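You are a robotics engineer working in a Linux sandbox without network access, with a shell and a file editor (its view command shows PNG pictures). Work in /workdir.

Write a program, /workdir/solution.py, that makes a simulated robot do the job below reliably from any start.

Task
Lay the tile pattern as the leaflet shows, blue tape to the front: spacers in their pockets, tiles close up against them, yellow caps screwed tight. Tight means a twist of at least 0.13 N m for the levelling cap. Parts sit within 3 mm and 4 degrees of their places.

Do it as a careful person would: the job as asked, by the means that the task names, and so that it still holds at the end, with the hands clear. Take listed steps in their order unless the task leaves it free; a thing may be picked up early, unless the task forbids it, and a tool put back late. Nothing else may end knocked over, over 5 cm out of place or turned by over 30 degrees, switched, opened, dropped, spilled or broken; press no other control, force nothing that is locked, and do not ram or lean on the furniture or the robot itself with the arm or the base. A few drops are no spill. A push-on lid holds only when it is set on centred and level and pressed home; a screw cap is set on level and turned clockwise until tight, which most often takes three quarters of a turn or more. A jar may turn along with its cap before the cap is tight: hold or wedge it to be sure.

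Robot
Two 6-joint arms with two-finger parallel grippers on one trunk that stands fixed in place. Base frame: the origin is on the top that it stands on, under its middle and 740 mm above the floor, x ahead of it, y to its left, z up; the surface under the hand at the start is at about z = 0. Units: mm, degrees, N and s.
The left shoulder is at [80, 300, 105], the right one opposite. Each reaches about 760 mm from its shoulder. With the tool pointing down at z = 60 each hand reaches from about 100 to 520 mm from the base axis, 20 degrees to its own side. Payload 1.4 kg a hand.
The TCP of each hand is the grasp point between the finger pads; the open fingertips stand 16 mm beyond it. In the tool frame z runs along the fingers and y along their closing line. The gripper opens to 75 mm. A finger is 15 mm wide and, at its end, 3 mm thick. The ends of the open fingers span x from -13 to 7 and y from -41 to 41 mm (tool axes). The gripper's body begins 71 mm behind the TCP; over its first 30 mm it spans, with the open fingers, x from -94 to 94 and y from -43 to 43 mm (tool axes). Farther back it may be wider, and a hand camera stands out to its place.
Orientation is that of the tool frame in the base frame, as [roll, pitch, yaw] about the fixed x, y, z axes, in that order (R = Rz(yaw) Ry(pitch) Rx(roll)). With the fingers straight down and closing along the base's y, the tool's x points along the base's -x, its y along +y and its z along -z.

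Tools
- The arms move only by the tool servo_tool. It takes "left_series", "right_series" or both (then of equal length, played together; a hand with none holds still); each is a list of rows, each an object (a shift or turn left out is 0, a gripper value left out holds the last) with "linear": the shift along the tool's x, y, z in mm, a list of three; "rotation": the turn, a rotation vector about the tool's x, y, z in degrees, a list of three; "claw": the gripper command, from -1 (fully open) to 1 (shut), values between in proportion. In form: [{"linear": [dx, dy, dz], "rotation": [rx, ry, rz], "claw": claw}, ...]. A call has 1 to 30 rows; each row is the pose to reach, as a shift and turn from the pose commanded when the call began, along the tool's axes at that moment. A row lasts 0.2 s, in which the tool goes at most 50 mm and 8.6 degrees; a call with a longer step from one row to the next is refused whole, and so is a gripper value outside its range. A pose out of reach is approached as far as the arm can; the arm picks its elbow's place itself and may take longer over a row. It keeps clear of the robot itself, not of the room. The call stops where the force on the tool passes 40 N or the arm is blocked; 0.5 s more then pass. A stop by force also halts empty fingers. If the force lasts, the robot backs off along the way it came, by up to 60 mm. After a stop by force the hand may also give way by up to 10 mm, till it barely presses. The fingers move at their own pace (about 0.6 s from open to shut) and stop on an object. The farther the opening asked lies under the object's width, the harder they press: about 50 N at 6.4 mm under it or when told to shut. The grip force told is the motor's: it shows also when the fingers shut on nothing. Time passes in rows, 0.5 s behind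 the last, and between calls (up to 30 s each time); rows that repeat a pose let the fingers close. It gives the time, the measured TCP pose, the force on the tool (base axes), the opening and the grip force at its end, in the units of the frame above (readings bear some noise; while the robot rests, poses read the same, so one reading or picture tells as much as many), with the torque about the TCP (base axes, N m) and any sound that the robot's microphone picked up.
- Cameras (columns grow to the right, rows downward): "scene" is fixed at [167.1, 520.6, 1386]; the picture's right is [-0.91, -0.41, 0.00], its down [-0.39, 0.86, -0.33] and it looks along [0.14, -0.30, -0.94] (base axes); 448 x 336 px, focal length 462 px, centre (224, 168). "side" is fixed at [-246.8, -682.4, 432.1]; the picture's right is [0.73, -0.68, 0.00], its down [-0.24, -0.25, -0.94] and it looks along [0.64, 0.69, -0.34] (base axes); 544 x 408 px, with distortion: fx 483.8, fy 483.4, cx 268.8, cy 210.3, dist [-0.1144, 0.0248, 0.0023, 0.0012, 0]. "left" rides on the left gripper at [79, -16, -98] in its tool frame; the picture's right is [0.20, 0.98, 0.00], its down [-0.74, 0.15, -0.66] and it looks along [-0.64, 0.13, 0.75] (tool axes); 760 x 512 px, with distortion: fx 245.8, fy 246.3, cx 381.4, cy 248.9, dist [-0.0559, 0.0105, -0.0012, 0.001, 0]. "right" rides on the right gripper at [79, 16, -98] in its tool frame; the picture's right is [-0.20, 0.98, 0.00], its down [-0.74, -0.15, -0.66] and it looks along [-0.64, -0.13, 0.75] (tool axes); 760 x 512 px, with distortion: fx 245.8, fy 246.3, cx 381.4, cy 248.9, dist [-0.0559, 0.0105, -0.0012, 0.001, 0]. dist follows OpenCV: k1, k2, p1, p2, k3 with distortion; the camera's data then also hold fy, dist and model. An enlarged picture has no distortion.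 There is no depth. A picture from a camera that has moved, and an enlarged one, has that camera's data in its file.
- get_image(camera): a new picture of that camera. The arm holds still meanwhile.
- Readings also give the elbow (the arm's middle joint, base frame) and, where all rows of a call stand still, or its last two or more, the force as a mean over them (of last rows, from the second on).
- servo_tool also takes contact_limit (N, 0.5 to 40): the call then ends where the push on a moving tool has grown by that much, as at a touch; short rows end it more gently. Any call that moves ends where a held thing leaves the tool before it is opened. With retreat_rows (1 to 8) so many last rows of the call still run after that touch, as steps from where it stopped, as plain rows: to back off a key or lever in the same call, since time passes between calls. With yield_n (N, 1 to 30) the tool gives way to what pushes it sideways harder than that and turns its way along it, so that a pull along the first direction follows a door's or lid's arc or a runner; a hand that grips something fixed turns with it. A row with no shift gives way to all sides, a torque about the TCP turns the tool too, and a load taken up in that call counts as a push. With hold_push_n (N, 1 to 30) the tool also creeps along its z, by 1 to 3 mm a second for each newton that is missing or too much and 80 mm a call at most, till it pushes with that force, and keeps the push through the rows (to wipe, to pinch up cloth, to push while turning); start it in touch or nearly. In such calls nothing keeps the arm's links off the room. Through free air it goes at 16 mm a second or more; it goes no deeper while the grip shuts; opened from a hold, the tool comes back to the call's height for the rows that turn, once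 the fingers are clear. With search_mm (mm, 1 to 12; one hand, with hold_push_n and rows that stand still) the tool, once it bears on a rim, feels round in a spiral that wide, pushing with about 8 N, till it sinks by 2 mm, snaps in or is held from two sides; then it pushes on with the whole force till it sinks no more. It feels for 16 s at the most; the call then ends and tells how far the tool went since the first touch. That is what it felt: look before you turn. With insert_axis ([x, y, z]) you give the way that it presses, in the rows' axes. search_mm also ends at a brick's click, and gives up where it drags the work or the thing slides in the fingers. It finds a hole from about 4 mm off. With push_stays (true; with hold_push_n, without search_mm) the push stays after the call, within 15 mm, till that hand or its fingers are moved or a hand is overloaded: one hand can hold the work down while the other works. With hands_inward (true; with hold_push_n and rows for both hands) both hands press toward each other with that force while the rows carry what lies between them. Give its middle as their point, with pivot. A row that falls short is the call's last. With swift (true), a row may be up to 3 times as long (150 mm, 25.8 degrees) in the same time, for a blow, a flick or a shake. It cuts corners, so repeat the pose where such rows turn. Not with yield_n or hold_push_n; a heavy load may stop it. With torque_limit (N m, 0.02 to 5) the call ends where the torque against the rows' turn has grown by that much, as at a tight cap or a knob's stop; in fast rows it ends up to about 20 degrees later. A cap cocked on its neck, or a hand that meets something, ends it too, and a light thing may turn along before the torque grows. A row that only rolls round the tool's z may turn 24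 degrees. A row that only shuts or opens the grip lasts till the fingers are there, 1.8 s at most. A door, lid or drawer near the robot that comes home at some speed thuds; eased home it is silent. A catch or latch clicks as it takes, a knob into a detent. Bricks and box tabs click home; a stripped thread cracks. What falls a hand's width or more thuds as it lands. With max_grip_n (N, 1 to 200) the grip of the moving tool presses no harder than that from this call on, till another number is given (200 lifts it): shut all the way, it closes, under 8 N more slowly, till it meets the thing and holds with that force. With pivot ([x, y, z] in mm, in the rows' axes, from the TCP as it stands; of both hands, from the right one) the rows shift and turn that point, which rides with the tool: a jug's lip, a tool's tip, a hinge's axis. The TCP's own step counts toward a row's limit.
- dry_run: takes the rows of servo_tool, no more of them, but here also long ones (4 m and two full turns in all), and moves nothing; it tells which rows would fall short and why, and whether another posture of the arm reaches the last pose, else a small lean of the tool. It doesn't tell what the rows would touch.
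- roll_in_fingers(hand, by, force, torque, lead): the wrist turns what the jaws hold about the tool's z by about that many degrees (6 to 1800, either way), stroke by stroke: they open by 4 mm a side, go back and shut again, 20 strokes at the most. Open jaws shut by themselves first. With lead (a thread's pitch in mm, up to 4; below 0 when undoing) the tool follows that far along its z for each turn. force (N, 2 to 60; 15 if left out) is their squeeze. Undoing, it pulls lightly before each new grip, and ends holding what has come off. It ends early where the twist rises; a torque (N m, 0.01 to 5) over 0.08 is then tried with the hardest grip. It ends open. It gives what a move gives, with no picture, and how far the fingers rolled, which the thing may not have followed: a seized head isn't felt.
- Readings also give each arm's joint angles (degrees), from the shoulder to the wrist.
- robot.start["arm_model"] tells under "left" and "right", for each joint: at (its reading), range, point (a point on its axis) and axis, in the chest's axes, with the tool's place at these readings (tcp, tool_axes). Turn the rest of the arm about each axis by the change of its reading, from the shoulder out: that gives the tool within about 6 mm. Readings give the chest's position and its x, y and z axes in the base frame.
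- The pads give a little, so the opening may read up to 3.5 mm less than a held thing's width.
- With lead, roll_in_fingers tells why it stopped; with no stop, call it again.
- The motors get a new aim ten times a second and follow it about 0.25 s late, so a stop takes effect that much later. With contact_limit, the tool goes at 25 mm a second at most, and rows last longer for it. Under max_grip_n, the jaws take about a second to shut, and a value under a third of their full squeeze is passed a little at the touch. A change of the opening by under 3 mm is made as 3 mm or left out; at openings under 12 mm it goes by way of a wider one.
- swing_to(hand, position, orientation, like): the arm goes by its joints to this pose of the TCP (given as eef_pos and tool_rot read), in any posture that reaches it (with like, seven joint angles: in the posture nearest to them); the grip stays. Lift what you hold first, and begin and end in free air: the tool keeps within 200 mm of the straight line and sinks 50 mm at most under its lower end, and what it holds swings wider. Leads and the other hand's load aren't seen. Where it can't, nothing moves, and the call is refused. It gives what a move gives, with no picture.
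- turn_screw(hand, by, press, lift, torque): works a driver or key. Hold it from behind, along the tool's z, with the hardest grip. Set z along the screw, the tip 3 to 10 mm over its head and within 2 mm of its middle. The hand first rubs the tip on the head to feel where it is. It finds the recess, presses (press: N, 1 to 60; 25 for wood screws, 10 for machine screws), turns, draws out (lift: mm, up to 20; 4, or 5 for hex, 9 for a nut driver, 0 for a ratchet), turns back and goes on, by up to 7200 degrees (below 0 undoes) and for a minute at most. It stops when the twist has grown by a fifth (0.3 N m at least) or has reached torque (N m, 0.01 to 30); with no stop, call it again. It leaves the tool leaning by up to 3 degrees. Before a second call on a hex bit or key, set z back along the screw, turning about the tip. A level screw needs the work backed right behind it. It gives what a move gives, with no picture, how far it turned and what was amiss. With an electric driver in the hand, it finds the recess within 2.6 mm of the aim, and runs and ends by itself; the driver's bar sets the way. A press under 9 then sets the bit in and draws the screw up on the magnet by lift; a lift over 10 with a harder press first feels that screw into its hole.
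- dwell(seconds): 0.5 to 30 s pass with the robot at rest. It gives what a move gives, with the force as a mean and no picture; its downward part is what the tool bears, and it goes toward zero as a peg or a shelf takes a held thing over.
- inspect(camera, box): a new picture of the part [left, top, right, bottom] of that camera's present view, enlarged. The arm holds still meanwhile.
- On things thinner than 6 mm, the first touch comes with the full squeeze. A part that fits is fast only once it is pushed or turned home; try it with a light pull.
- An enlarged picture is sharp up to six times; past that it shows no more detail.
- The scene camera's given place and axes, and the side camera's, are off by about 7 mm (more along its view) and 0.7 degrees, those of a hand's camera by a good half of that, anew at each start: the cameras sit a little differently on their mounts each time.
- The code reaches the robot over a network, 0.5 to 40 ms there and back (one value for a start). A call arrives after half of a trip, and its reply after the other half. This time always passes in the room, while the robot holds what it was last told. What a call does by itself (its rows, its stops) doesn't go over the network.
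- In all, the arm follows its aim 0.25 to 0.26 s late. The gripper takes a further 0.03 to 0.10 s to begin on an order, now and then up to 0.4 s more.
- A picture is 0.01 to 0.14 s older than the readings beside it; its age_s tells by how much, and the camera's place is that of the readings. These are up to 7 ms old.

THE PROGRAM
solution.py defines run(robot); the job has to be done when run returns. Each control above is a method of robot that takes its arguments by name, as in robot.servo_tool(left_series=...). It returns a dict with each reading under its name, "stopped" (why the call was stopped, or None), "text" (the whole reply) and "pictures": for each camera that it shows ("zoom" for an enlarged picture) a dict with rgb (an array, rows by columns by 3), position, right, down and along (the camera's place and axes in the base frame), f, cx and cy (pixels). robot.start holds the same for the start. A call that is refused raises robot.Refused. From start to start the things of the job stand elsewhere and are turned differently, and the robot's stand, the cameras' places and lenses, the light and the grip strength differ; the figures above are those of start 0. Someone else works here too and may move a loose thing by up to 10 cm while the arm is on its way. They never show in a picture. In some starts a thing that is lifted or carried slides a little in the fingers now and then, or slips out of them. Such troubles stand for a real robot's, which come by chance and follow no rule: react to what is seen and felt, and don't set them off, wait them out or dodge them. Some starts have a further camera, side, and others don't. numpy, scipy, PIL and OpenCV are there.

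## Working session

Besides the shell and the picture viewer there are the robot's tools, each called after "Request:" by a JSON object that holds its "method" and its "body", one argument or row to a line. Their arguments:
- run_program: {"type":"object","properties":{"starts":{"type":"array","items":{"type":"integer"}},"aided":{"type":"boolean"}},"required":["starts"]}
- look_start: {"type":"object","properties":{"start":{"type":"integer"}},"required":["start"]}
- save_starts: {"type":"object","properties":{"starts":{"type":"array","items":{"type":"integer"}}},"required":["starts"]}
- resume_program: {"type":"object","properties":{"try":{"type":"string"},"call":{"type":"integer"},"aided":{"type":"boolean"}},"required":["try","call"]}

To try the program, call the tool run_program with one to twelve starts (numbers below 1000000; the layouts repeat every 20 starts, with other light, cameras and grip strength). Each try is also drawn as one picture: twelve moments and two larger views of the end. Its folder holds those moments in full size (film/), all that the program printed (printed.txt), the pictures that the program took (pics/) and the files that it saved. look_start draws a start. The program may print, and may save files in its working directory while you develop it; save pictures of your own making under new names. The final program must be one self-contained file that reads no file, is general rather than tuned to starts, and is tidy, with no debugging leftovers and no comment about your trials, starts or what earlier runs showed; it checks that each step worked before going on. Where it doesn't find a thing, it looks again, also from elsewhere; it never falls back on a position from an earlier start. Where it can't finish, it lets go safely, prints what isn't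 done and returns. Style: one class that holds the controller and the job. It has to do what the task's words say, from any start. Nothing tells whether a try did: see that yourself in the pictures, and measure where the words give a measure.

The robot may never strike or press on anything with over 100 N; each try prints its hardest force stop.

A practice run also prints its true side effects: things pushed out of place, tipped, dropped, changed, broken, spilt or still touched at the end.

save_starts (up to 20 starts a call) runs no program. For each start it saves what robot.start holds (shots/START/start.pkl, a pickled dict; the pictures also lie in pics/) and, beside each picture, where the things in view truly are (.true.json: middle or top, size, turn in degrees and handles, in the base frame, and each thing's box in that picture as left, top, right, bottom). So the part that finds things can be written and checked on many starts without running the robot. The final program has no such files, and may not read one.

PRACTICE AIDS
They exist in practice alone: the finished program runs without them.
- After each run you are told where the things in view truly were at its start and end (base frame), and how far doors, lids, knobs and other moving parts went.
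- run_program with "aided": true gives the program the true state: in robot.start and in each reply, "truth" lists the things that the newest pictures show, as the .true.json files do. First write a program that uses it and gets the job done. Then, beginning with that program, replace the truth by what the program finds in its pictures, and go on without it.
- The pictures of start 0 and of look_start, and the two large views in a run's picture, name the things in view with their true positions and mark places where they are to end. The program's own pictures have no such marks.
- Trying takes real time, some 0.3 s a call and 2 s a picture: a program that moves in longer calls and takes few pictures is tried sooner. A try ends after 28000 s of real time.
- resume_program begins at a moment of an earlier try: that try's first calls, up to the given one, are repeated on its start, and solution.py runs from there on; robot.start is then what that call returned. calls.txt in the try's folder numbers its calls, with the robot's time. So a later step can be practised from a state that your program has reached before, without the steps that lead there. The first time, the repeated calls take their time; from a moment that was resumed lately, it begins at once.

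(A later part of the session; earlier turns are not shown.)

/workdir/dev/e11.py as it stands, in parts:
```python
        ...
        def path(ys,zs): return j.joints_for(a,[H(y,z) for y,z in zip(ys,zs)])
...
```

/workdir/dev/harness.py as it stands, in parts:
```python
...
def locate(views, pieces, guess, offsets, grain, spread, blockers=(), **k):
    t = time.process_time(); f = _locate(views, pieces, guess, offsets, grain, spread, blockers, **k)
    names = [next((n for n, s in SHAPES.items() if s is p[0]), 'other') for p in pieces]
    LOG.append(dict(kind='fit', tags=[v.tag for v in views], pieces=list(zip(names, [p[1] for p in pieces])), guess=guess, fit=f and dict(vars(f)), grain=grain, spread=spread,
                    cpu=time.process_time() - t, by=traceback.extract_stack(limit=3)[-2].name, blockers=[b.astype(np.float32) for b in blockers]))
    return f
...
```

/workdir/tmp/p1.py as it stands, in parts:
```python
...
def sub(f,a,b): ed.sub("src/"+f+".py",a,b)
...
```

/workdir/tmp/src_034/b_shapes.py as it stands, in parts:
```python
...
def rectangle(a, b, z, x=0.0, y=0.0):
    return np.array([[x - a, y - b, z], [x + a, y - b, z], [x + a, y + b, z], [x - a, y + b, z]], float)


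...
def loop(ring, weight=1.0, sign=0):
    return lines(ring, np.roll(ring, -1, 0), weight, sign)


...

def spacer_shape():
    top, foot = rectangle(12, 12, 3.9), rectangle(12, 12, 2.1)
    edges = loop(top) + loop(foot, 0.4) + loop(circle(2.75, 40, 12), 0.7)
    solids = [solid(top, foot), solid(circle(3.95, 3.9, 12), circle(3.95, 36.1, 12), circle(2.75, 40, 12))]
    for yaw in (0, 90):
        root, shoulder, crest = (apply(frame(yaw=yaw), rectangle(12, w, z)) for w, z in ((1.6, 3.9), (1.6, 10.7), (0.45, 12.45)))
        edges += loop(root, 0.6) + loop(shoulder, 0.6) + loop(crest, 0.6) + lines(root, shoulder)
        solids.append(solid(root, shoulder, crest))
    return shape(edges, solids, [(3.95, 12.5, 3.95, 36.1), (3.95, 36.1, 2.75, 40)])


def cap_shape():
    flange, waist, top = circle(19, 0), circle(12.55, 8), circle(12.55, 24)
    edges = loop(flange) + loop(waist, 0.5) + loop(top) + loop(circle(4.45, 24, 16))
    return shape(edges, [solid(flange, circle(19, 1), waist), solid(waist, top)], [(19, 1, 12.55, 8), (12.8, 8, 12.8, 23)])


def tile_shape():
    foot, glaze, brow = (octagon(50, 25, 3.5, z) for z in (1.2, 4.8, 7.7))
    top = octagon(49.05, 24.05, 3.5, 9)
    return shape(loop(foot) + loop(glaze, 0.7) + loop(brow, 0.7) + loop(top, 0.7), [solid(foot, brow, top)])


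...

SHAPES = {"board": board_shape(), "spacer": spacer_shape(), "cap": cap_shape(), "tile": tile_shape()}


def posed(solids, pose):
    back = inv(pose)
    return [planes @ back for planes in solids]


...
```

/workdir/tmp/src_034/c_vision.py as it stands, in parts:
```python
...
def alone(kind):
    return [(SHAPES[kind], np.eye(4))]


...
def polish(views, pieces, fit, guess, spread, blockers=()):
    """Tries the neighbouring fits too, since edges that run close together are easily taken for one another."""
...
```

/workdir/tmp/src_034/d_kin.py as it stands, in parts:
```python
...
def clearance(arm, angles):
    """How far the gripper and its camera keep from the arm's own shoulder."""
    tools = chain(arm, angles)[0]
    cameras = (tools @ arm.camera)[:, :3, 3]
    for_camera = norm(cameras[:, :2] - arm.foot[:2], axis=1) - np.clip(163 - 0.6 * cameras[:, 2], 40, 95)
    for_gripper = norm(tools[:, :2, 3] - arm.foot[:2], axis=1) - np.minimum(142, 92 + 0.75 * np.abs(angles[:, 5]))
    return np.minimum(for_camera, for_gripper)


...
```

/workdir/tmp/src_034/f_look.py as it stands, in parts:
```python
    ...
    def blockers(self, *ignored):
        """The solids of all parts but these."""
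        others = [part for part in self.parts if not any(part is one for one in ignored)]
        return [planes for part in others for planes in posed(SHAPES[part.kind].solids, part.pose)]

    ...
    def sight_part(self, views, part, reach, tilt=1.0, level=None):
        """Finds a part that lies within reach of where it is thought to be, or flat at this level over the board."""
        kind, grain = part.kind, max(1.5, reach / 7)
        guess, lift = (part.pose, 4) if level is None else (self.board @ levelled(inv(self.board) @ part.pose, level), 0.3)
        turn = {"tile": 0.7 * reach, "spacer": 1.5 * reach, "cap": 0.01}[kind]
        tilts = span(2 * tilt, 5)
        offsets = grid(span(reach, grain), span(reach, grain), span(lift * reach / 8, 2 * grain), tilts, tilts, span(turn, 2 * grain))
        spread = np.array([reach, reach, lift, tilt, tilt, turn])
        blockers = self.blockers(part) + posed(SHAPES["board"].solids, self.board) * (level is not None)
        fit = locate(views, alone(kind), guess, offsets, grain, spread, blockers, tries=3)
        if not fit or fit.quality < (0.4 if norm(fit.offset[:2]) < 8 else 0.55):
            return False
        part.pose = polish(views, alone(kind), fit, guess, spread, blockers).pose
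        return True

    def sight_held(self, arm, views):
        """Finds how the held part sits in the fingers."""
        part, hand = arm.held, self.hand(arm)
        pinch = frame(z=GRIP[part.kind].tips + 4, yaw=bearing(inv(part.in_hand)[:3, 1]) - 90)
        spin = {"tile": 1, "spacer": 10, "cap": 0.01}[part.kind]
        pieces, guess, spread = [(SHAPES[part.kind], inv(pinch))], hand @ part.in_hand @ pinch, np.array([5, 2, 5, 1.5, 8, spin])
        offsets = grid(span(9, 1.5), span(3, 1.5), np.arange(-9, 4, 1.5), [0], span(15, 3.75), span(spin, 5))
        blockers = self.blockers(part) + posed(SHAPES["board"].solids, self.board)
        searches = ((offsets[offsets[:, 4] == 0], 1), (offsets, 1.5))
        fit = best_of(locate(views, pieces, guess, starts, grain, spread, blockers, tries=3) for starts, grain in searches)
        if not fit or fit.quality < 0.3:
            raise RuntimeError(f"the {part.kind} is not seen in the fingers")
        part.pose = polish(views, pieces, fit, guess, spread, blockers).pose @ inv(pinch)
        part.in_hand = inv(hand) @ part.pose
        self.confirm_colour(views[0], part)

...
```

```bash
cd /workdir; cat src/c_vision.py
```

```text
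# Fitting shapes to pictures

def camera_pose(picture):
    pose = np.eye(4)
    pose[:3, :3] = Rotation.from_matrix(np.c_[picture["right"], picture["down"], picture["along"]]).as_matrix()
    pose[:3, 3] = picture["position"]
    return pose


def make_view(picture, pose, solids=()):
    """A picture with the pose of its camera and the solids (in the camera's frame) that block part of it."""
    image = cv2.GaussianBlur(np.asarray(picture["rgb"], np.float32), (0, 0), 0.6)
    return Record(image=image, pose=pose, solids=list(solids), maps={}, size=np.array(image.shape[1::-1]),
                  focal=np.array([picture["f"], picture.get("fy", picture["f"])], float),
                  centre=np.array([picture["cx"], picture["cy"]], float), dist=picture.get("dist"))


def project(view, points):
    """Pixels of points that are given in the camera's frame."""
    depth = np.maximum(points[..., 2], 1e-3)
    x, y = points[..., 0] / depth, points[..., 1] / depth
    if view.dist is not None:
        k1, k2, p1, p2 = (float(k) for k in view.dist[:4])
        r2 = np.minimum(x * x + y * y, 6)
        gain = 1 + k1 * r2 + k2 * r2 * r2
        x, y = x * gain + 2 * p1 * x * y + p2 * (r2 + 2 * x * x), y * gain + p1 * (r2 + 2 * y * y) + 2 * p2 * x * y
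    return np.stack([x, y], -1) * view.focal.astype(points.dtype) + view.centre.astype(points.dtype)


def in_sight(view, points, blockers=()):
    """Which of these points the picture shows."""
    local = apply(inv(view.pose), points)
    pixels = project(view, local)
    seen = (local[:, 2] > 20) & (norm(local[:, :2], axis=1) < 2.3 * local[:, 2])
    seen &= (pixels > 3).all(1) & (pixels < view.size - 3).all(1)
    seen[seen] = ~hidden(np.zeros(3), local[seen], view.solids) & ~hidden(view.pose[:3, 3], points[seen], blockers)
    return seen


def outline(view, pieces, pose, spacing=4, blockers=()):
    """Visible points on the edges of a body made of (shape, pose in the body) pieces."""
    to_camera = inv(view.pose) @ pose
    eye = inv(to_camera)[:3, 3]
    edges, solids = [], []
    for body, place in pieces:
        own = np.r_[body.edges, flank_edges(body, apply(inv(place), eye))]
        edges.append(np.c_[apply(place, own[:, :3]), apply(place, own[:, 3:6]), own[:, 6:]])
        solids += posed(body.solids, place)
    edges = np.concatenate(edges)
    starts, steps = edges[:, :3], edges[:, 3:6] - edges[:, :3]
    lengths = norm(project(view, apply(to_camera, starts + steps)) - project(view, apply(to_camera, starts)), axis=1)
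    counts = np.clip(np.round(lengths / spacing), 1, 60).astype(int)
    index = np.repeat(np.arange(len(edges)), counts)
    along = (np.arange(len(index)) - np.repeat(np.cumsum(counts) - counts, counts) + 0.5) / counts[index]
    points = starts[index] + along[:, None] * steps[index]
    seen = in_sight(view, apply(pose, points), blockers)
    seen[seen] = ~hidden(eye, points[seen], solids)
    index = index[seen]
    weights = edges[index, 6] * np.minimum(lengths[index] / spacing, 1)
    return Record(points=points[seen], ways=steps[index] / norm(steps[index], axis=1)[:, None], weights=weights,
                  signs=edges[index, 7], index=index)


def edge_map(view, blur):
    """Strength and direction of the picture's edges, as vectors of twice their angle."""
    if not view.maps:
        smooth = cv2.GaussianBlur(view.image, (0, 0), 0.7)
        gx, gy = cv2.Sobel(smooth, -1, 1, 0) / 8, cv2.Sobel(smooth, -1, 0, 1) / 8
        xx, yy, xy = (gx * gx).sum(2), (gy * gy).sum(2), (gx * gy).sum(2)
        view.maps[0] = np.dstack([xx - yy, 2 * xy]) / (xx + yy + 40)[..., None]
    if blur not in view.maps:
        view.maps[blur] = cv2.GaussianBlur(view.maps[0], (0, 0), blur)
    return view.maps[blur]


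def agreement(view, marks, poses, blur):
    """How well an outline lies along the picture's edges at each of these poses."""
    field = edge_map(view, round(max(blur, 0.5), 1))
    points, ahead = marks.points.astype(np.float32), (marks.points + 0.5 * marks.ways).astype(np.float32)
    scores = []
    for first in range(0, len(poses), 2000):
        local = (inv(view.pose) @ poses[first:first + 2000]).astype(np.float32)
        turn, shift = local[:, :3, :3].transpose(0, 2, 1), local[:, None, :3, 3]
        pixels = project(view, points @ turn + shift)
        way = project(view, ahead @ turn + shift) - pixels
        dx, dy = way[..., 0], way[..., 1]
        found = cv2.remap(field, pixels - 0.5, None, cv2.INTER_LINEAR)
        match = ((dy * dy - dx * dx) * found[..., 0] - 2 * dx * dy * found[..., 1]) / (dx * dx + dy * dy + 1e-9)
        scores.append(match @ marks.weights / marks.weights.sum())
    return np.concatenate(scores)


def crossings(view, pixels, ways, reach, signs):
    """Offsets and strengths of the picture's edges on short lines across the outline."""
    across = np.c_[ways[:, 1], -ways[:, 0]]
    step, ticks = np.maximum(reach / 16, 0.4), np.arange(-20, 21)
    spots = pixels[:, None, None] + (step[:, None] * ticks)[:, :, None, None] * across[:, None, None]
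    spots = (spots + np.array([-1.3, 0, 1.3])[:, None] * ways[:, None, None] - 0.5).astype(np.float32)
    colours = cv2.remap(view.image, spots.reshape(len(pixels), -1, 2), None, cv2.INTER_LINEAR, borderMode=cv2.BORDER_REPLICATE)
    colours = colours.reshape(len(pixels), len(ticks), 3, 3).mean(2)
    slope = gaussian_filter1d(colours, 1.2, axis=1, order=1, mode="nearest") / np.minimum(step, 1)[:, None, None]
    steep = norm(slope, axis=2) * (signs[:, None] * slope.sum(2) >= 0)
    before, here, after = steep[:, :-2], steep[:, 1:-1], steep[:, 2:]
    peak = (here > before) & (here >= after)
    fraction = np.where(peak, 0.5 * (before - after) / np.minimum(before - 2 * here + after, -1e-6), 0)
    return (ticks[1:-1] + fraction) * step[:, None], np.where(peak, here * here / (here * here + 36), 0)


def refine(views, pieces, guess, spread, reaches, offset=np.zeros(6), blockers=(), spacing=4):
    """Moves a body from guess (known within spread) onto the edges that lie within each reach in turn."""
    prior = np.diag(1 / np.square(np.array(spread, float)))
    for reach in reaches:
        pose, nudged = guess @ twist(offset), guess @ twist(offset + 0.01 * np.eye(6))
        columns = []
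        for view in views:
            marks, to_camera = outline(view, pieces, pose, spacing, blockers), inv(view.pose)
            if len(marks.points) < 6:
                continue
            local = apply(to_camera @ pose, marks.points)
            pixels = project(view, local)
            ways = project(view, apply(to_camera @ pose, marks.points + 0.1 * marks.ways)) - pixels
            ways /= norm(ways, axis=1)[:, None] + 1e-12
            moves = np.stack([project(view, apply(to_camera @ other, marks.points)) - pixels for other in nudged], -1)
            slopes = (moves[:, 0] * ways[:, 1:] - moves[:, 1] * ways[:, :1]) / 0.01
            window = np.maximum(reach * view.focal[0] / local[:, 2], 2.0)
            columns.append((slopes, ways, window, marks.weights, *crossings(view, pixels, ways, window, marks.signs)))
        if not columns:
            return None
        slopes, ways, window, weights, places, strengths = (np.concatenate(column) for column in zip(*columns))
        change, rows = np.zeros(6), np.arange(len(slopes))
        for shrink in (0.6, 0.45, 0.33, 0.25):
            width = np.maximum(window * shrink, 0.6)
            votes = strengths * np.exp(-0.5 * ((places - (slopes @ change)[:, None]) / width[:, None]) ** 2)
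            best = votes.argmax(1)
            support = votes[rows, best] * weights
            trust = support / (2 * width) ** 2
            information = slopes.T @ (slopes * trust[:, None]) + prior
            change = np.linalg.solve(information, slopes.T @ (trust * places[rows, best]) - prior @ offset)
        offset = offset + change
    quality, seen = support.sum() / weights.sum(), weights.sum()
    weakest = eigh(ways.T * support @ ways, ways.T * weights @ ways + np.eye(2), eigvals_only=True)[0]
    return Record(pose=guess @ twist(offset), offset=offset, doubt=np.sqrt(np.diag(inv(information))), seen=seen, quality=quality,
                  weakest=weakest, merit=quality * seen ** 0.3 * np.exp(-0.02 * np.square(offset / spread).sum()))


def locate(views, pieces, guess, offsets, grain, spread, blockers=(), tries=4, finest=0.5):
    """The best fit that begins at one of these offsets from guess, which lie about grain apart."""
    view = views[0]
    scale = view.focal[0] / norm(guess[:3, 3] - view.pose[:3, 3])
    marks = outline(view, pieces, guess, max(6, 2 * scale), blockers)
    if len(marks.points) < 10:
        return None
    poses = guess @ twist(offsets)
    reaches = np.geomspace(max(1.5 * grain, finest), finest, 4)
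    starts, tried = [np.zeros(6)], []
    for i in np.argsort(-agreement(view, marks, poses, 0.5 * grain * scale))[:400]:
        points = apply(poses[i], marks.points)
        if len(tried) < tries and all(norm(points - other, axis=1).max() > 2.5 * grain for other in tried):
            tried.append(points)
            starts.append(offsets[i])
    return best_of(refine(views, pieces, guess, spread, reaches, start, blockers) for start in starts)


def best_of(fits):
    return max(filter(None, fits), key=lambda fit: fit.merit, default=None)


def alone(kind):
    return [(SHAPES[kind], np.eye(4))]


def attitudes(kind):
    """Turns that cover the ways in which a dropped part may lie."""
    step, most, rolls = {"spacer": (20, 120, span(34, 22.5) + 11), "cap": (18, 110, [0]), "tile": (12, 48, span(12, 6))}[kind]
    turns = []
    for tilt in np.arange(0, most + 1, step):
        ways = np.linspace(0, 2 * np.pi, int(360 * np.sin(np.radians(tilt)) / step) + 1, endpoint=False)
        turns += [twist([0, 0, 0, tilt * np.cos(way), tilt * np.sin(way), 0]) @ frame(yaw=roll) for way in ways for roll in rolls]
    return turns


def locate_fallen(view, kind, guess):
    """The pose of a part in any attitude whose middle is near the line of sight through that of the guess, or None."""
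    middle = frame(z=0.4 * HEIGHT[kind])
    pieces, centre = [(SHAPES[kind], inv(middle))], guess @ middle
    ray = centre[:3, 3] - view.pose[:3, 3]
    scale, across = view.focal[0] / norm(ray), np.linalg.svd(ray[None])[2][1:]
    steps = grid(span(18, 2), span(18, 2), [0, 14])
    shifts = twist(np.c_[steps[:, :2] @ across + steps[:, 2:] * ray / ray[2], 0 * steps])
    starts = []
    for turn in attitudes(kind):
        marks = outline(view, pieces, centre @ turn, 3 * scale)
        if len(marks.points) > 10 and (kind == "cap" or (centre @ turn)[:3, 2] @ ray < 0.5 * norm(ray)):
            scores = agreement(view, marks, shifts @ centre @ turn, scale) * marks.weights.sum() ** 0.3
            starts.append((scores.max(), shifts[scores.argmax()] @ centre @ turn))
    spread = [10, 10, 10, 15, 15, 0.01 if kind == "cap" else 15]
    starts = [start for _, start in sorted(starts, key=lambda start: -start[0])[:24]]
    fits = [refine([view], pieces, start, spread, (3.5, 2.5, 1.7, 1.1, 0.7), spacing=8) for start in starts]
    fit = max((fit for fit in fits if fit and tilt_of(fit.pose) < 120), key=lambda fit: fit.merit * fit.weakest, default=None)
    fit = fit and refine([view], pieces, fit.pose, spread, (1.5, 1, 0.7, 0.5))
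    if not fit:
        return None
    pose = fit.pose @ inv(middle)
    whole = in_sight(view, apply(pose, SHAPES[kind].cloud)).mean() > 0.9
    likely = kind != "tile" or tile_likeness(view, pose) > -0.08 and tilt_of(pose) < 50
    if whole and likely and fit.weakest > 0.4 and fit.seen > 150:
        return pose if tilt_of(pose) > 5 else levelled(pose)
    return None


def colours_at(view, points, layers=None):
    """The picture's colours at these points, or the values of three other layers of its size."""
    pixels = project(view, apply(inv(view.pose), points)).astype(np.float32).reshape(-1, points.shape[-2], 2) - 0.5
    return cv2.remap(view.image if layers is None else layers, pixels, None, cv2.INTER_LINEAR).reshape(points.shape)


def board_by_its_tape(view, level):
    """Fits the board to each blue strip that lies at about this height."""
    xs, ys = np.arange(50, 750, 2.0), np.arange(-500, 500, 2.0)
    plan = colours_at(view, grid(xs, ys, [level]).reshape(len(xs), len(ys), 3))
    blueness = (plan[..., 2] - plan[..., 0]) / (plan.sum(2) + 60)
    count, labels, stats, _ = cv2.connectedComponentsWithStats((blueness > 0.12).astype(np.uint8))
    strips = sorted(range(1, count), key=lambda i: abs(np.log(4 * stats[i, cv2.CC_STAT_AREA] / 1200)))
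    fits = []
    for strip in strips[:4]:
        rows, columns = np.nonzero(labels == strip)
        points = np.c_[xs[rows], ys[columns]]
        middle = points.mean(0)
        along = bearing(np.linalg.svd(points - middle, full_matrices=False)[2][0])
        for yaw in (along, along + 180):
            guess = frame(*middle, level, yaw) @ frame(y=107)
            offsets = grid(span(30, 5), span(15, 5), [0], [0], [0], span(9, 1.5))
            fits.append(locate([view], alone("board"), guess, offsets, 5, [30, 30, 5, 0.5, 0.5, 10], tries=2, finest=3))
    return best_of(fits)


def polish(views, pieces, fit, guess, spread, blockers=()):
    """Tries the neighbouring fits too, since edges that run close together are easily taken for one another."""
    offset, merit = fit.offset, 0
    for change in np.r_[np.zeros((1, 6)), np.eye(6)[:5], -np.eye(6)[:5]] * np.minimum(1.5, 1.5 * np.array(spread)):
        other = refine(views, pieces, guess, spread, (0.9, 0.6, 0.4), offset + change, blockers, 8)
        if other and other.merit > 1.08 * merit:
            offset, merit = other.offset, other.merit
    return refine(views, pieces, guess, spread, (0.5, 0.4), offset, blockers) or fit


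def standing_out(view, poses, gap):
    """How much tiles at these poses differ from their ground, on the side where they differ least."""
    rims = []
    for grow in (-gap, gap):
        long_sides, short_sides = grid([-1, 1], np.linspace(-38, 38, 6)), grid([-1, 1], np.linspace(-14, 14, 6))
        rims.append(np.c_[np.r_[long_sides[:, ::-1] * [1, 25 + grow], short_sides * [50 + grow, 1]], np.full(24, 8)])
    points = np.concatenate(rims) @ poses[:, :3, :3].transpose(0, 2, 1) + poses[:, None, :3, 3]
    seen = in_sight(view, points.reshape(-1, 3)).reshape(-1, 2, 4, 6).all(1)
    inner, outer = colours_at(view, points).reshape(-1, 2, 4, 6, 3).swapaxes(0, 1)
    contrast = np.where(seen, norm(inner - outer, axis=3) / (norm(inner + outer, axis=3) + 60), np.inf)
    return np.where(seen.sum(2) > 2, np.sort(contrast)[..., 2], 0).min(1)


def unevenness(view, pose):
    """How much the colour changes along a tile's face."""
    face = apply(pose, grid(span(42, 3), span(18, 6), [9]))
    seen, colours = in_sight(view, face).reshape(-1, 7), colours_at(view, face).reshape(-1, 7, 3)
    steps = norm(colours[2:] - colours[:-2], axis=2) / (norm(colours[2:] + colours[:-2], axis=2) + 60)
    return np.percentile(np.r_[steps[seen[2:] & seen[:-2]], 0], 90)


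def glaze_hues(view, pose):
    """How much redder than green a tile looks at its greenest and at its reddest."""
    face = apply(pose, grid(span(42, 7), span(18, 6), [9]))
    face = face[in_sight(view, face)]
    colours = colours_at(view, face) if len(face) > 20 else np.zeros((1, 3))
    return np.percentile((colours[:, 0] - colours[:, 1]) / (colours.sum(1) + 30), [15, 85])


def tile_likeness(view, pose):
    """What speaks for a tile at this pose, or against it, apart from its edges."""
    greenest, reddest = glaze_hues(view, pose)
    may_glare = greenest < -0.08 or reddest > 0.14
    return 1.5 * min(standing_out(view, pose[None], 4)[0], 0.12) - (1 if may_glare else 2) * unevenness(view, pose) - 0.075


def peaks(points, scores, apart, count):
    """The indices of the best points that lie apart from each other."""
    chosen, scores = [], scores.copy()
    while len(chosen) < count and len(scores) and scores.max() > 0:
        chosen.append(scores.argmax())
        scores[norm(points - points[chosen[-1]], axis=1) < apart] = 0
    return chosen


def likely_places(view, level, middle, reach):
    """Kinds and rough poses of what may be parts that stand at about this height, within reach of the middle."""
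    xs = span(reach, 3)
    points = grid(xs, xs, [level + 12]) + [*middle, 0]
    seen = in_sight(view, points) & (norm(points - view.pose[:3, 3], axis=1) < 340)
    if seen.sum() < 100:
        return []
    plan = points.reshape(len(xs), len(xs), 3)
    red, green, blue = colours_at(view, plan).transpose(2, 0, 1)
    yellow = cv2.blur(((green - 2.2 * blue > 0.08 * red) & (green > 0.55 * red)).astype(np.float32), (11, 11)) - 0.3
    edges = edge_map(view, 0.5)
    layers = cv2.GaussianBlur(np.dstack([edges, norm(edges, axis=2)]), (0, 0), 1.5)
    dense = cv2.blur(colours_at(view, plan, layers), (8, 8))
    colouring = np.ptp([red, green, blue], axis=0) / (np.max([red, green, blue], axis=0) + 20)
    grey_corners = (dense[..., 2] - norm(dense[..., :2], axis=2)) * cv2.blur(np.clip(1.2 - 3 * colouring, 0.05, 1), (8, 8))
    places = [("cap", frame(*points[i, :2], level)) for i in peaks(points, yellow.ravel() * seen, 30, 8)]
    places += [("spacer", frame(*points[i, :2], level)) for i in peaks(points, grey_corners.ravel() * seen, 25, 8)]

    face = np.array(loop(rectangle(49.5, 24.5, 8)))
    steps, shares = face[:, 3:6] - face[:, :3], (np.arange(8)[:, None, None] + 0.5) / 8
    marks = Record(points=(face[:, :3] + shares * steps).reshape(-1, 3), weights=np.ones(32),
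                   ways=np.tile(steps / norm(steps, axis=1)[:, None], (8, 1)))
    middles = points[seen & (np.indices(red.shape) % 2 == 0).all(0).ravel()] - [0, 0, 12 - RACK_HEIGHT]
    poses = twist(np.c_[np.repeat(middles, 24, 0), np.tile(grid([0], [0], np.arange(0, 180, 7.5)), (len(middles), 1))])
    scores = agreement(view, marks, poses, 3.5)
    best = np.argsort(-scores)[:3000]
    scores = scores[best] + 0.8 * np.minimum(standing_out(view, poses[best], 8), 0.12)
    return places + [("tile", pose) for pose in poses[best[peaks(poses[best, :2, 3], scores - 0.1, 25, 12)]]]


def seen_part(view, kind, pose, sure, clarity, stray=False):
    return Record(kind=kind, pose=pose, sure=sure, clarity=clarity, stray=stray, hues=glaze_hues(view, pose), sides=[],
                  slot=None, in_hand=None)


def parts_in(view, level):
    """What a picture shows of parts, the clearest first; the doubtful ones are marked."""
    found = []
    for kind, guess in likely_places(view, level, view.pose[:2, 3], 270):
        turns = {"tile": span(6, 3), "spacer": span(44, 8), "cap": [0]}[kind]
        offsets = grid(span(12, 2), span(12, 2), span(8, 8), [0], [0], turns)
        fit = locate([view], alone(kind), guess, offsets, 2, [12, 12, 8, 1.5, 1.5, 0.01 if kind == "cap" else 45], tries=2, finest=1)
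        if not fit or fit.seen < 15:
            continue
        likeness = fit.quality + (tile_likeness(view, fit.pose) if kind == "tile" else 0)
        if likeness > (0.38 if kind == "tile" else 0.45):
            sure = likeness > 0.5 and in_sight(view, apply(fit.pose, SHAPES[kind].cloud)).mean() > 0.8
            found.append(seen_part(view, kind, fit.pose, sure, likeness * fit.seen ** 0.3))
    return sorted(found, key=lambda part: (not part.sure, -part.clarity))


def sort_of(part):
    if part.kind != "tile":
        return part.kind
    return "green" if part.hues[0] < -0.07 else "red" if part.hues[1] > 0.11 else "cream"


def add_hues(part, hues):
    """Glare only ever hides a glaze's colour, so the strongest hues of all looks count."""
    part.hues = np.array([min(part.hues[0], hues[0]), max(part.hues[1], hues[1])])


def same_spot(first, second):
    return first.kind == second.kind and norm(first.pose[:2, 3] - second.pose[:2, 3]) < (46 if first.kind == "tile" else 20)


def lies_at(part, kind, pose):
    """Whether a thing of this kind at this pose is that part, rather than one that lies on it or beside it."""
    aligned = kind != "tile" or abs(wrap(yaw_of(pose) - yaw_of(part.pose), 180)) < 10
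    return part.kind == kind and aligned and norm(pose[:2, 3] - part.pose[:2, 3]) < 18


def has_fallen(part):
    return part.kind in WAIST and tilt_of(part.pose) > 20
```

```bash
cd /workdir; cat dev/harness.py | head -120; cat dev/plan2.py; cat tmp/plan_old.txt | cut -c1-260
```

```text
# ---- development harness (not part of the final program)
import pickle, time, traceback
np.set_printoptions(precision=2, suppress=True, linewidth=200)
LOG = []; PICS = []; TRUTH = []
class Spy:
    def __init__(s, robot): s._r = robot; s.start = robot.start; s.Refused = robot.Refused; s.n = 0; s.last = None; s.drop = None; s.limit = 1e9
    def __getattr__(s, name):
        f = getattr(s._r, name)
        def call(**k):
            if name == 'servo_tool' and s.drop:
                rows = k.get('left_series') or k['right_series']; rows[-3]['claw'] = s.drop; rows[-1]['claw'] = 1; s.drop = None
            if s.n > getattr(s, 'limit', 1e9): raise SystemError('enough calls')
            r = f(**k); s.n += 1; s.last = r
            if r.get('truth'): TRUTH.append((s.n, [f.name for f in traceback.extract_stack()[-9:-1]], r['truth']))
            if name in ('get_image', 'inspect'): s.pic = (s.n, 'zoom' if name == 'inspect' else k['camera']); PICS.append(s.pic)
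            else:
                LOG.append(dict(kind='call', n=s.n, name=name, k=k, r={a: b for a, b in r.items() if a not in ('pictures', 'truth')}))
                if r['stopped'] and 'torque' not in r['stopped']: print('   STOP', s.n, r['stopped'])
            return r
        return call
JOB = None
_print = print
def print(*a, **k):
    if a and isinstance(a[0], str) and a[0] == 'Setback:' and JOB: return JOB.setback(a[1])
    _print(*a, **k)
_make_view, _locate, _refine = make_view, locate, refine
def make_view(picture, pose, solids=()):
    v = _make_view(picture, pose, solids); v.tag = getattr(JOB.robot, 'pic', None) if JOB else None; return v
def locate(views, pieces, guess, offsets, grain, spread, blockers=(), **k):
    t = time.process_time(); f = _locate(views, pieces, guess, offsets, grain, spread, blockers, **k)
    names = [next((n for n, s in SHAPES.items() if s is p[0]), 'other') for p in pieces]
    LOG.append(dict(kind='fit', tags=[v.tag for v in views], pieces=list(zip(names, [p[1] for p in pieces])), guess=guess, fit=f and dict(vars(f)), grain=grain, spread=spread,
                    cpu=time.process_time() - t, by=traceback.extract_stack(limit=3)[-2].name, blockers=[b.astype(np.float32) for b in blockers]))
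    return f
_fallen = locate_fallen
def locate_fallen(view, kind, guess):
    t = time.process_time(); p = _fallen(view, kind, guess); LOG.append(dict(kind='cand', tag=view.tag, what=kind, pose=guess, got=p, cpu=time.process_time() - t)); return p
def armstate(a): return {k: (v.copy() if isinstance(v, np.ndarray) else v) for k, v in vars(a).items() if k in ('name', 'model', 'sag', 'drive', 'play', 'command', 'motors', 'camera')}
import copy, base64
def f1(v): return ' '.join('%.1f' % x for x in np.ravel(v))
def snapshot(j):
    d = {k: v for k, v in vars(j).items() if k not in ('robot', 'reply')}
    for a in j.arms.values(): a.lens.image = None; a.lens.maps = {}
    return pickle.dumps(d)
SNAPS = {}
class Dev(TileSetter):
    def snap(s): SNAPS[s.robot.n] = snapshot(s)
    def look(s, arm, *a, **k):
        v = super().look(arm, *a, **k)
        LOG.append(dict(kind='view', tag=v.tag, pose=v.pose, arm=armstate(arm), opening=s.opening(arm), board=s.board, note=getattr(s, 'note', ''), held=arm.held and dict(kind=arm.held.kind, in_hand=arm.held.in_hand)))
        return v
    def follow(s, arm, path, **k):
        before = armstate(arm); drop = getattr(s, 'drop', None)
        if drop and arm.held and len(path) > 8:
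            s.drop = None; n = min(drop if drop >= 1 else max(int(drop * len(path)), 4), 26); s.robot.drop = 1 - 2 * min(s.opening(arm) + 16, 75) / 75
            d, s.robot.drop = s.robot.drop, None
            if n > 11: super().follow(arm, path[:n - 8], **k)
            s.robot.drop = d; super().follow(arm, path[n - 8 if n > 11 else 0:n + 2], **k); s.set_fingers(arm, 0); s.note_('DROP', arm.held.kind, 'row', n, 'of', len(path), f1(s.hand(arm)[:3, 3]))
            raise RuntimeError('the held thing left the tool (test)')
        try: super().follow(arm, path, **k)
        finally: LOG.append(dict(kind='follow', n=s.robot.n, before=before, after=armstate(arm), goal=np.array(path[-1]), k=k, rows=len(path), by=traceback.extract_stack(limit=3)[-3].name))
    def say(s, *a): print('[%d %.0fs]' % (s.robot.n, s.reply['t']), *a)
    def note_(s, *a): LOG.append(dict(kind='note', n=s.robot.n, t=s.reply['t'], text=' '.join(str(x) for x in a)))
    def aim(s, arm, target, within, **k):
        n = s.robot.n; super().aim(arm, target, within, **k); s.note_('  aim x%d' % (s.robot.n - n), f1(s.miss(arm, target)))
    def lower(s, arm, place, *a):
        n = s.robot.n
        try: super().lower(arm, place, *a)
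        finally: s.note_('  lower', a, 'calls', s.robot.n - n, f1(untwist(inv(s.board @ place) @ s.hand(arm) @ arm.held.in_hand)), 'F', f1(s.reply[arm.name + '_ft_force']))
    def take(s, part, route):
        arm = route.arm; before = part.pose; super().take(part, route); s.note_('  took; seen off', f1(untwist(inv(before) @ part.pose)), 'width %.1f' % s.opening(arm))
    def sight_both(s, arm, place):
        p = arm.held; a, b = p.in_hand, s.board; r = super().sight_both(arm, place); q = [e['fit']['quality'] for e in LOG if e['kind'] == 'fit' and e['fit']][-2:]
        s.note_('  sight q %.2f %.2f' % tuple(q), 'inhand', f1(untwist(inv(a) @ p.in_hand)), '| board', f1(untwist(inv(b) @ s.board)), '| off', f1(untwist(inv(s.board @ place) @ p.pose)), '| F', f1(s.reply[arm.name + '_ft_force'])); return r
    def check(s, arm, part, level):
        super().check(arm, part, level); q = [e['fit']['quality'] for e in LOG if e['kind'] == 'fit' and e['fit']][-2:]
        s.note_('  check q %.2f %.2f' % tuple(q), f1(untwist(inv(s.board) @ part.pose)))
    def bring(s, part, slot, route):
        s.note_('bring', sort_of(part), f1(part.pose[:2, 3]), route.arm.name, 'cost %.0f' % route.cost, 'lean %.0f' % tilt_of(route.grip @ DOWN), 'to', f1(route.place[:3, 3]), '' if slot else 'RELAY')
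        super().bring(part, slot, route)
    def finish(s, slot):
        if slot.kind == 'cap' or slot.kind == 'tile' and slot.home[1, 3]: s.snap()
        super().finish(slot); s.note_('  done', *[f1(x) for x in s.offset(slot.part, slot.home)])
    def stroke_for(s, slot):
        r = super().stroke_for(slot); s.note_('  stroke', r.arm.name, 'sweep', r.sweep, 'lean %.0f cost %.0f' % (tilt_of(r.grip @ DOWN), r.cost)); return r
    def spin(s, stroke, axis):
        a = stroke.arm; m = s.miss(a, axis @ stroke.grip); r = super().spin(stroke, axis)
        s.note_('  spin at', f1((inv(s.board) @ axis)[:3, 3] - [0, 0, 9]), 'miss', f1(m[:3]), '-> %.0f' % r[0], r[1], 'T %.2f w %.1f' % (s.reply[a.name + '_ft_torque'][2], s.opening(a))); return r
    def tighten(s, stroke, axis, drag):
        n = len(LOG); r = super().tighten(stroke, axis, drag)
        s.note_('  tighten at', f1((inv(s.board) @ axis)[:3, 3] - [0, 0, 9]), 'drag %.2f turned %.0f' % (drag, r), ' '.join('%.2f' % e['r'][stroke.arm.name + '_ft_torque'][2] for e in LOG[n:] if e['kind'] == 'call')); return r
    def next_move(s, step): s.snap(); return super().next_move(step)
    def survey(s, spot, turn=0):
        super().survey(spot, turn); s.note_('survey', f1(spot), turn, len(s.parts), 'missing', s.missing())
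    def stand_up(s, part, route):
        s.snap(); s.say('stand up', part.kind, f1(part.pose[:3, 3]), 'tilt %.0f dir %.0f' % (tilt_of(part.pose), bearing(part.pose[:3, 2])), route.arm.name, 'h', route.heading, 'cost %.0f lean %.0f, %.0f left %.0f' % (route.cost, tilt_of(part.pose @ route.grip @ DOWN), tilt_of(route.release @ DOWN), tilt_of(route.release @ inv(route.grip))), 'at', f1(route.release[:3, 3]))
        super().stand_up(part, route)
    def note_strays(s, arm, view, spot):
        n, c = len(s.parts), s.robot.n; super().note_strays(arm, view, spot); LOG.append(dict(kind='truth', tag=view.tag, truth=s.robot.last.get('truth')))
        if len(s.parts) > n: s.say('strays after %d zooms' % (s.robot.n - c), *['| %s %s yaw %.0f tilt %.0f' % (sort_of(p), f1(p.pose[:3, 3]), yaw_of(p.pose), tilt_of(p.pose)) for p in s.parts[n:]])
    def setback(s, e): s.say('SETBACK', str(e)[:90]); s.note_('SETBACK', e)
def start_dev(robot, cls, snap=None, n=0):
    global JOB
    if snap:
        JOB = cls.__new__(cls); vars(JOB).update(pickle.loads(base64.b64decode(snap))); JOB.robot = Spy(robot); JOB.robot.n = n; JOB.reply = robot.start
    else: JOB = cls(Spy(robot))
    for p in JOB.parts + JOB.hints: p.stray = getattr(p, 'stray', False); p.sides = getattr(p, 'sides', [])
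    JOB.letdowns = getattr(JOB, 'letdowns', [])
    JOB.robot.pic = (0, 'scene'); return JOB
def save_log():
    if TRUTH: pickle.dump(TRUTH, open('truth.pkl', 'wb'))
    pickle.dump(dict(log=LOG, pics=PICS, start={k: v for k, v in JOB.robot.start.items() if k != 'pictures'}, board=JOB.board, snaps=SNAPS,
                     arms={h: {k: v for k, v in vars(a).items() if k != 'lens'} for h, a in JOB.arms.items()}, parts=JOB.parts), open('log.pkl', 'wb'))
    open('notes.txt', 'w').write(''.join('[%d %.0fs] %s\n' % (e['n'], e['t'], e['text']) for e in LOG if e['kind'] == 'note'))
import sys,glob,json,pickle,time
exec(''.join(open(f).read() for f in sorted(glob.glob('/workdir/src/[a-y]_*.py'))))
np.set_printoptions(precision=1,suppress=True,linewidth=200)
models=[pickle.load(open(f,'rb'))['arms'] for f in sorted(glob.glob('/workdir/runs/03[25]_*/log.pkl'))]
def fake(s,k):
    st=pickle.load(open(f'/workdir/shots/{s}/start.pkl','rb')); j=TileSetter(Record(start=st))
    for h in HANDS: j.arms[h].model=models[k%len(models)][h]['model']; j.arms[h].camera=models[k%len(models)][h]['camera']
    T=json.load(open(glob.glob(f'/workdir/shots/{s}/pics/*scene.true.json')[0])); T=T if isinstance(T,list) else T.get('things')
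    b=[t for t in T if 'board' in t['name']][0]; j.board=frame(*b['centre'][:2],26,b['yaw']); j.level=26
    def mk(kind,P,h=0): j.parts.append(Record(kind=kind,pose=P,hues=np.array([h,h]),slot=None,in_hand=None,clarity=1,stray=False,sides=[]))
    g=lambda k:[frame(*t['centre'][:2],t['foot_top_z'][0]+2,t['yaw']) for t in T if k in t['name']]
    L=sorted(g('tile'),key=lambda P:P[1,3]); cx,cy=np.median([P[0,3] for P in L]),np.median([P[1,3] for P in L[:3]])+255
    for i,cs in enumerate(('GCC','GRG','RRC')):
        for P,c in zip(sorted(L[3*i:3*i+3],key=lambda P:P[0,3]),cs): mk('tile',P,{'G':-.2,'R':.2,'C':0}[c])
    for P in g('spacer'): mk('spacer',P)
    for P in (g('cap')+[frame(cx+40,cy-412,14),frame(cx+120,cy-412,14),frame(cx+120,cy-330,14)])[:4]: mk('cap',P)
    return j
def el(arm,*H): return solve(arm,np.array(H))[0][:,2].min()
if __name__=='__main__':
  for s in map(int,sys.argv[2:]):
    j=fake(s,s+int(sys.argv[1])); out=[]; t=time.time(); relays=0
    for step in j.steps:
        n=0
        while any(x.part is None for x in step) and n<10:
            n+=1
            try: p,slot,r=j.next_move(step)
            except RuntimeError as e: out.append('FAIL '+str(e)); break
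            a=r.arm; G=p.pose@r.grip; S=j.board@r.place@r.grip
            e0=el(a,G,frame(z=HEIGHT[p.kind]-GRIP[p.kind].tips+22)@G); e1=el(a,S,frame(z=(OVER_STEMS if p.kind=='tile' else r.rise)+5)@S)
            j.active=a; p.pose=j.board@r.place; x=''; relays+=not slot
            if slot:
                p.slot,slot.part=slot,p; p.pose=j.board@slot.home
                if p.kind=='cap':
                    k=j.stroke_for(slot); e2=el(k.arm,*[frame(z=z)@p.pose@frame(yaw=-w)@k.grip for w in range(0,k.sweep+1,15) for z in(0,10)]); j.active=k.arm
                    if e2<40 or k.sweep<90: x='[%s e%.0f sw%d]'%(k.arm.name[0],e2,k.sweep)
            if min(e0,e1)<40 or r.cost>24 or x or not slot and p.kind!='tile': out.append('%s%s%d%s(%.0f,%.0f)%s'%(sort_of(p)[0] if p.kind!='cap' else 'k',a.name[0].upper(),r.cost,'' if slot else '*',e0,e1,x))
        out.append('|')
    print(s,j.board[:2,3],int(yaw_of(j.board)),' '.join(out),'relays',relays,'%.0fs'%(time.time()-t),flush=True)
0 [370.  40.] -89 sR15(112,40) | | | | kR33(70,30) | relays 0 6s
1 [344. -53.] 85 | | gL18(127,33) | gL16(65,32) | | relays 1 6s
2 [370.  40.] -89 | | | | kR27(72,35) | relays 0 6s
3 [357. 119.] -89 sR3*(52,73) sR1*(101,64) | | cR15(100,39) | gL11(35,105) | kR3*(136,64) kR1*(110,63) | relays 4 24s
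4 [320.  90.] -89 sR23(127,38) | | | | kR4*(133,96) | relays 1 12s
5 [370.  40.] -89 | | | | kR29(98,33) | relays 0 7s
6 [370.  40.] -89 sR14(64,40) | | | | kR32(70,31) | relays 0 6s
7 [370.  40.] -89 | | rL7(120,39) | | kR34(99,31) | relays 0 7s
8 [320.  90.] -89 sR27(110,34) | | | | kR7*(132,95) | relays 1 12s
9 [320. -60.] -89 | | rL15(118,36) | | | relays 1 6s
10 [370. -10.] -89 | rL43(107,26) | rL16(126,32) | | | relays 0 6s
11 [296.  46.] -6 | | | | | relays 0 7s
12 [298. 108.] -3 | cR24(116,52) | | cR18(82,32) | kR35(133,29) | relays 0 9s
13 [289. -45.] 9 | | | | | relays 0 5s
14 [370.  40.] -89 | | | | kR28(98,34) | relays 0 6s
15 [370.  90.] -89 sR3*(106,92) sR21(121,40) | | cR12(98,36) | gR9(120,38) | kR1*(124,85) kR1*(107,70) | relays 3 17s
16 [340.  33.] 96 | | cR15(102,40) | rL16(103,25) | | relays 0 6s
17 [320. -60.] -89 | | rL15(136,35) | FAIL no tile can be brought to its place | | relays 1 7s
18 [370.  40.] -89 | | | | kR29(98,34) | relays 0 7s
19 [320.  40.] -89 | | gL24(21,96) | FAIL no tile can be brought to its place | | relays 0 9s
```

```bash
cd /workdir; cat tmp/dry3.py
```

```text
import sys,re; sys.path.insert(0,'/workdir/dev')
from lib import *
from scipy.optimize import minimize
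np.set_printoptions(precision=2,suppress=True,linewidth=220)
D=[e for e in pickle.load(open('tmp/dry.pkl','rb')) if e['lim'] and 'body' in e['why']]; r=Run('036_start19')
T=np.array([frame(*-r.arm(e['h']).foot[:2])@chain(r.arm(e['h']),e['q'][None])[0][0] for e in D]); Q=np.array([e['q'] for e in D])
C=np.array([(t@r.arm(e['h']).camera)[:3,3] for t,e in zip(T,D)]); R=np.array([e['h']=='right' for e in D]); Z=np.array([e['z'] for e in D])
cam=norm(C[:,:2],axis=1)-np.clip(163-.6*C[:,2],40,95)
def grip(p):
    P=T@np.array([p[0],0,p[1],1]); return norm(P[:,:2],axis=1)-np.minimum(p[2],p[3]+p[4]*np.abs(Q[:,5]))+p[5]*(P[:,2]-100)
def loss(p):
    d=np.minimum(cam,grip(p)); w=np.where(R,1,.15)*np.where(Z>100,.3,1); return (w*np.where(d>0,6*d,-d)).sum()
best=min((minimize(loss,np.array([x,-65,140,100,.5,.2])*(1+.1*np.random.randn(6)),method='Nelder-Mead',options=dict(maxiter=4000)) for x in(0,-10,-20,-40,0,-10,-20,-40)),key=lambda f:f.fun)
for p in (best.x,[0,0,142,92,.75,0]):
    d=np.minimum(cam,grip(p)); print(np.array(p),loss(p),np.percentile(d[R],[0,5,25,50,75,95,100]),np.percentile(d[~R],[0,5,50,95,100]))
d=np.minimum(cam,grip(best.x)); tab={}
for e,x,c in zip(D,d,cam): tab.setdefault((e['h'],e['z'],e['ln'],e['ro']),[]).append('%4d:%3.0f%s'%(e['hd'],x,'c' if c==x else ' '))
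for k,v in tab.items():
    if k[1]<100: print('%-22s'%(k,),*v)
```

```bash
cd /workdir; cat > tmp/edit1.py <<'EOF'
import sys; sys.path.insert(0,'dev'); import ed
ed.sub('src/d_kin.py','''    cameras = (tools @ arm.camera)[:, :3, 3]
    for_camera = norm(cameras[:, :2] - arm.foot[:2], axis=1) - np.clip(163 - 0.6 * cameras[:, 2], 40, 95)
    for_gripper = norm(tools[:, :2, 3] - arm.foot[:2], axis=1) - np.minimum(142, 92 + 0.75 * np.abs(angles[:, 5]))
    return np.minimum(for_camera, for_gripper)
''','''    cameras, bodies = (tools @ arm.camera)[:, :3, 3], tools @ [-25, 0, -66, 1]
    for_camera = norm(cameras[:, :2] - arm.foot[:2], axis=1) - np.clip(163 - 0.6 * cameras[:, 2], 40, 95)
    for_body = norm(bodies[:, :2] - arm.foot[:2], axis=1) - np.minimum(156, 139 + 0.32 * np.abs(angles[:, 5])) + 0.17 * bodies[:, 2]
    return np.minimum(for_camera, for_body)
''')
ed.sub('src/b_shapes.py','''def spacer_shape():
    top, foot = rectangle(12, 12, 3.9), rectangle(12, 12, 2.1)
    edges = loop(top) + loop(foot, 0.4) +''','''def spacer_shape(foot_weight):
    top, foot = rectangle(12, 12, 3.9), rectangle(12, 12, 2.1)
    edges = loop(top) + loop(foot, foot_weight) +''')
ed.sub('src/b_shapes.py','''"spacer": spacer_shape(), "cap": cap_shape(), "tile": tile_shape()}
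''','''"spacer": spacer_shape(0.4), "cap": cap_shape(), "tile": tile_shape()}
# From close by, the lower edge of a spacer's plate shows better than the upper one, which bright light washes out.
CLOSE_UP = {**SHAPES, "spacer": spacer_shape(1.3)}
''')
ed.sub('src/f_look.py','''        blockers = self.blockers(part) + posed(SHAPES["board"].solids, self.board) * (level is not None)
        fit = locate(views, alone(kind), guess, offsets, grain, spread, blockers, tries=3)
''','''        blockers = self.blockers(part) + posed(SHAPES["board"].solids, self.board) * (level is not None or kind == "spacer")
        pieces = [(CLOSE_UP[kind], np.eye(4))]
        fit = locate(views, pieces, guess, offsets, grain, spread, blockers, tries=3)
''')
ed.sub('src/f_look.py','part.pose = polish(views, alone(kind), fit, guess, spread, blockers).pose','part.pose = polish(views, pieces, fit, guess, spread, blockers).pose')
ed.sub('src/f_look.py','[(SHAPES[part.kind], inv(pinch))]','[(CLOSE_UP[part.kind], inv(pinch))]')
ed.sub('dev/harness.py',"for n, s in SHAPES.items() if s is p[0]","for n, s in [*SHAPES.items(), *CLOSE_UP.items()] if s is p[0]")
EOF
python3 tmp/edit1.py; export OMP_NUM_THREADS=1 OPENBLAS_NUM_THREADS=1; nproc
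(for s in 18 31 33 48 6; do python3 dev/plan3.py src $s $((s+1)); done) & (for s in 46 16 32 47; do python3 dev/plan3.py src $s $((s+1)); done); wait
```

```text
1
18 kit [320.  40.] board [348.  46.] 92 models [17  7] cR18(113,31) rL17(116,27) FAIL tile [('green', [215.0, 295.0])] slots [('green', [0.0, -54.0])] | relays 0 low 2 5s
46 kit [320. -60.] board [320. -60.] -90 models [10 18]  | relays 1 low 0 7s
31 kit [320. -60.] board [320. -60.] -90 models [10 18]  | relays 1 low 0 7s
16 kit [365.  -3.] board [388.  29.] 186 models [10 11] gR20(129,32)[FAIL push -39 at [-104.   54.]] rL11(105,32) kR31(123,30) | relays 0 low 3 8s
33 kit [320.  40.] board [325.  27.] 181 models [17  8] FAIL tile [('green', [215.0, 295.0])] slots [('green', [0.0, -54.0])] | relays 0 low 0 8s
48 kit [320.  40.] board [320.  40.] -90 models [2 7]  | relays 0 low 0 7s
32 kit [370.  40.] board [381.  83.] 183 models [17  3] gL21(93,15)[FAIL push -39 at [-104.   54.]] kR30(109,32) | relays 3 low 2 16s
6 kit [370. -10.] board [399.   2.] -3 models [ 8 10] FAIL tile [('green', [265.0, -265.0]), ('cream', [475.0, -265.0]), ('green', [265.0, 245.0]), ('red', [370.0, 245.0]), ('red', [265.0, 375.0]), ('red', [370.0, 375.0]), ('cream', [475.0, 375.0])] slots [('red', [104.0, 0.0])] | relays 0 low 0 12s
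47 kit [370.  90.] board [398.  74.] 187 models [ 1 14] gL31(130,3)[FAIL push -39 at [-104.   54.]][FAIL push 0 at [-104.   54.]] cR11(64,27) | relays 3 low 2 19s
```

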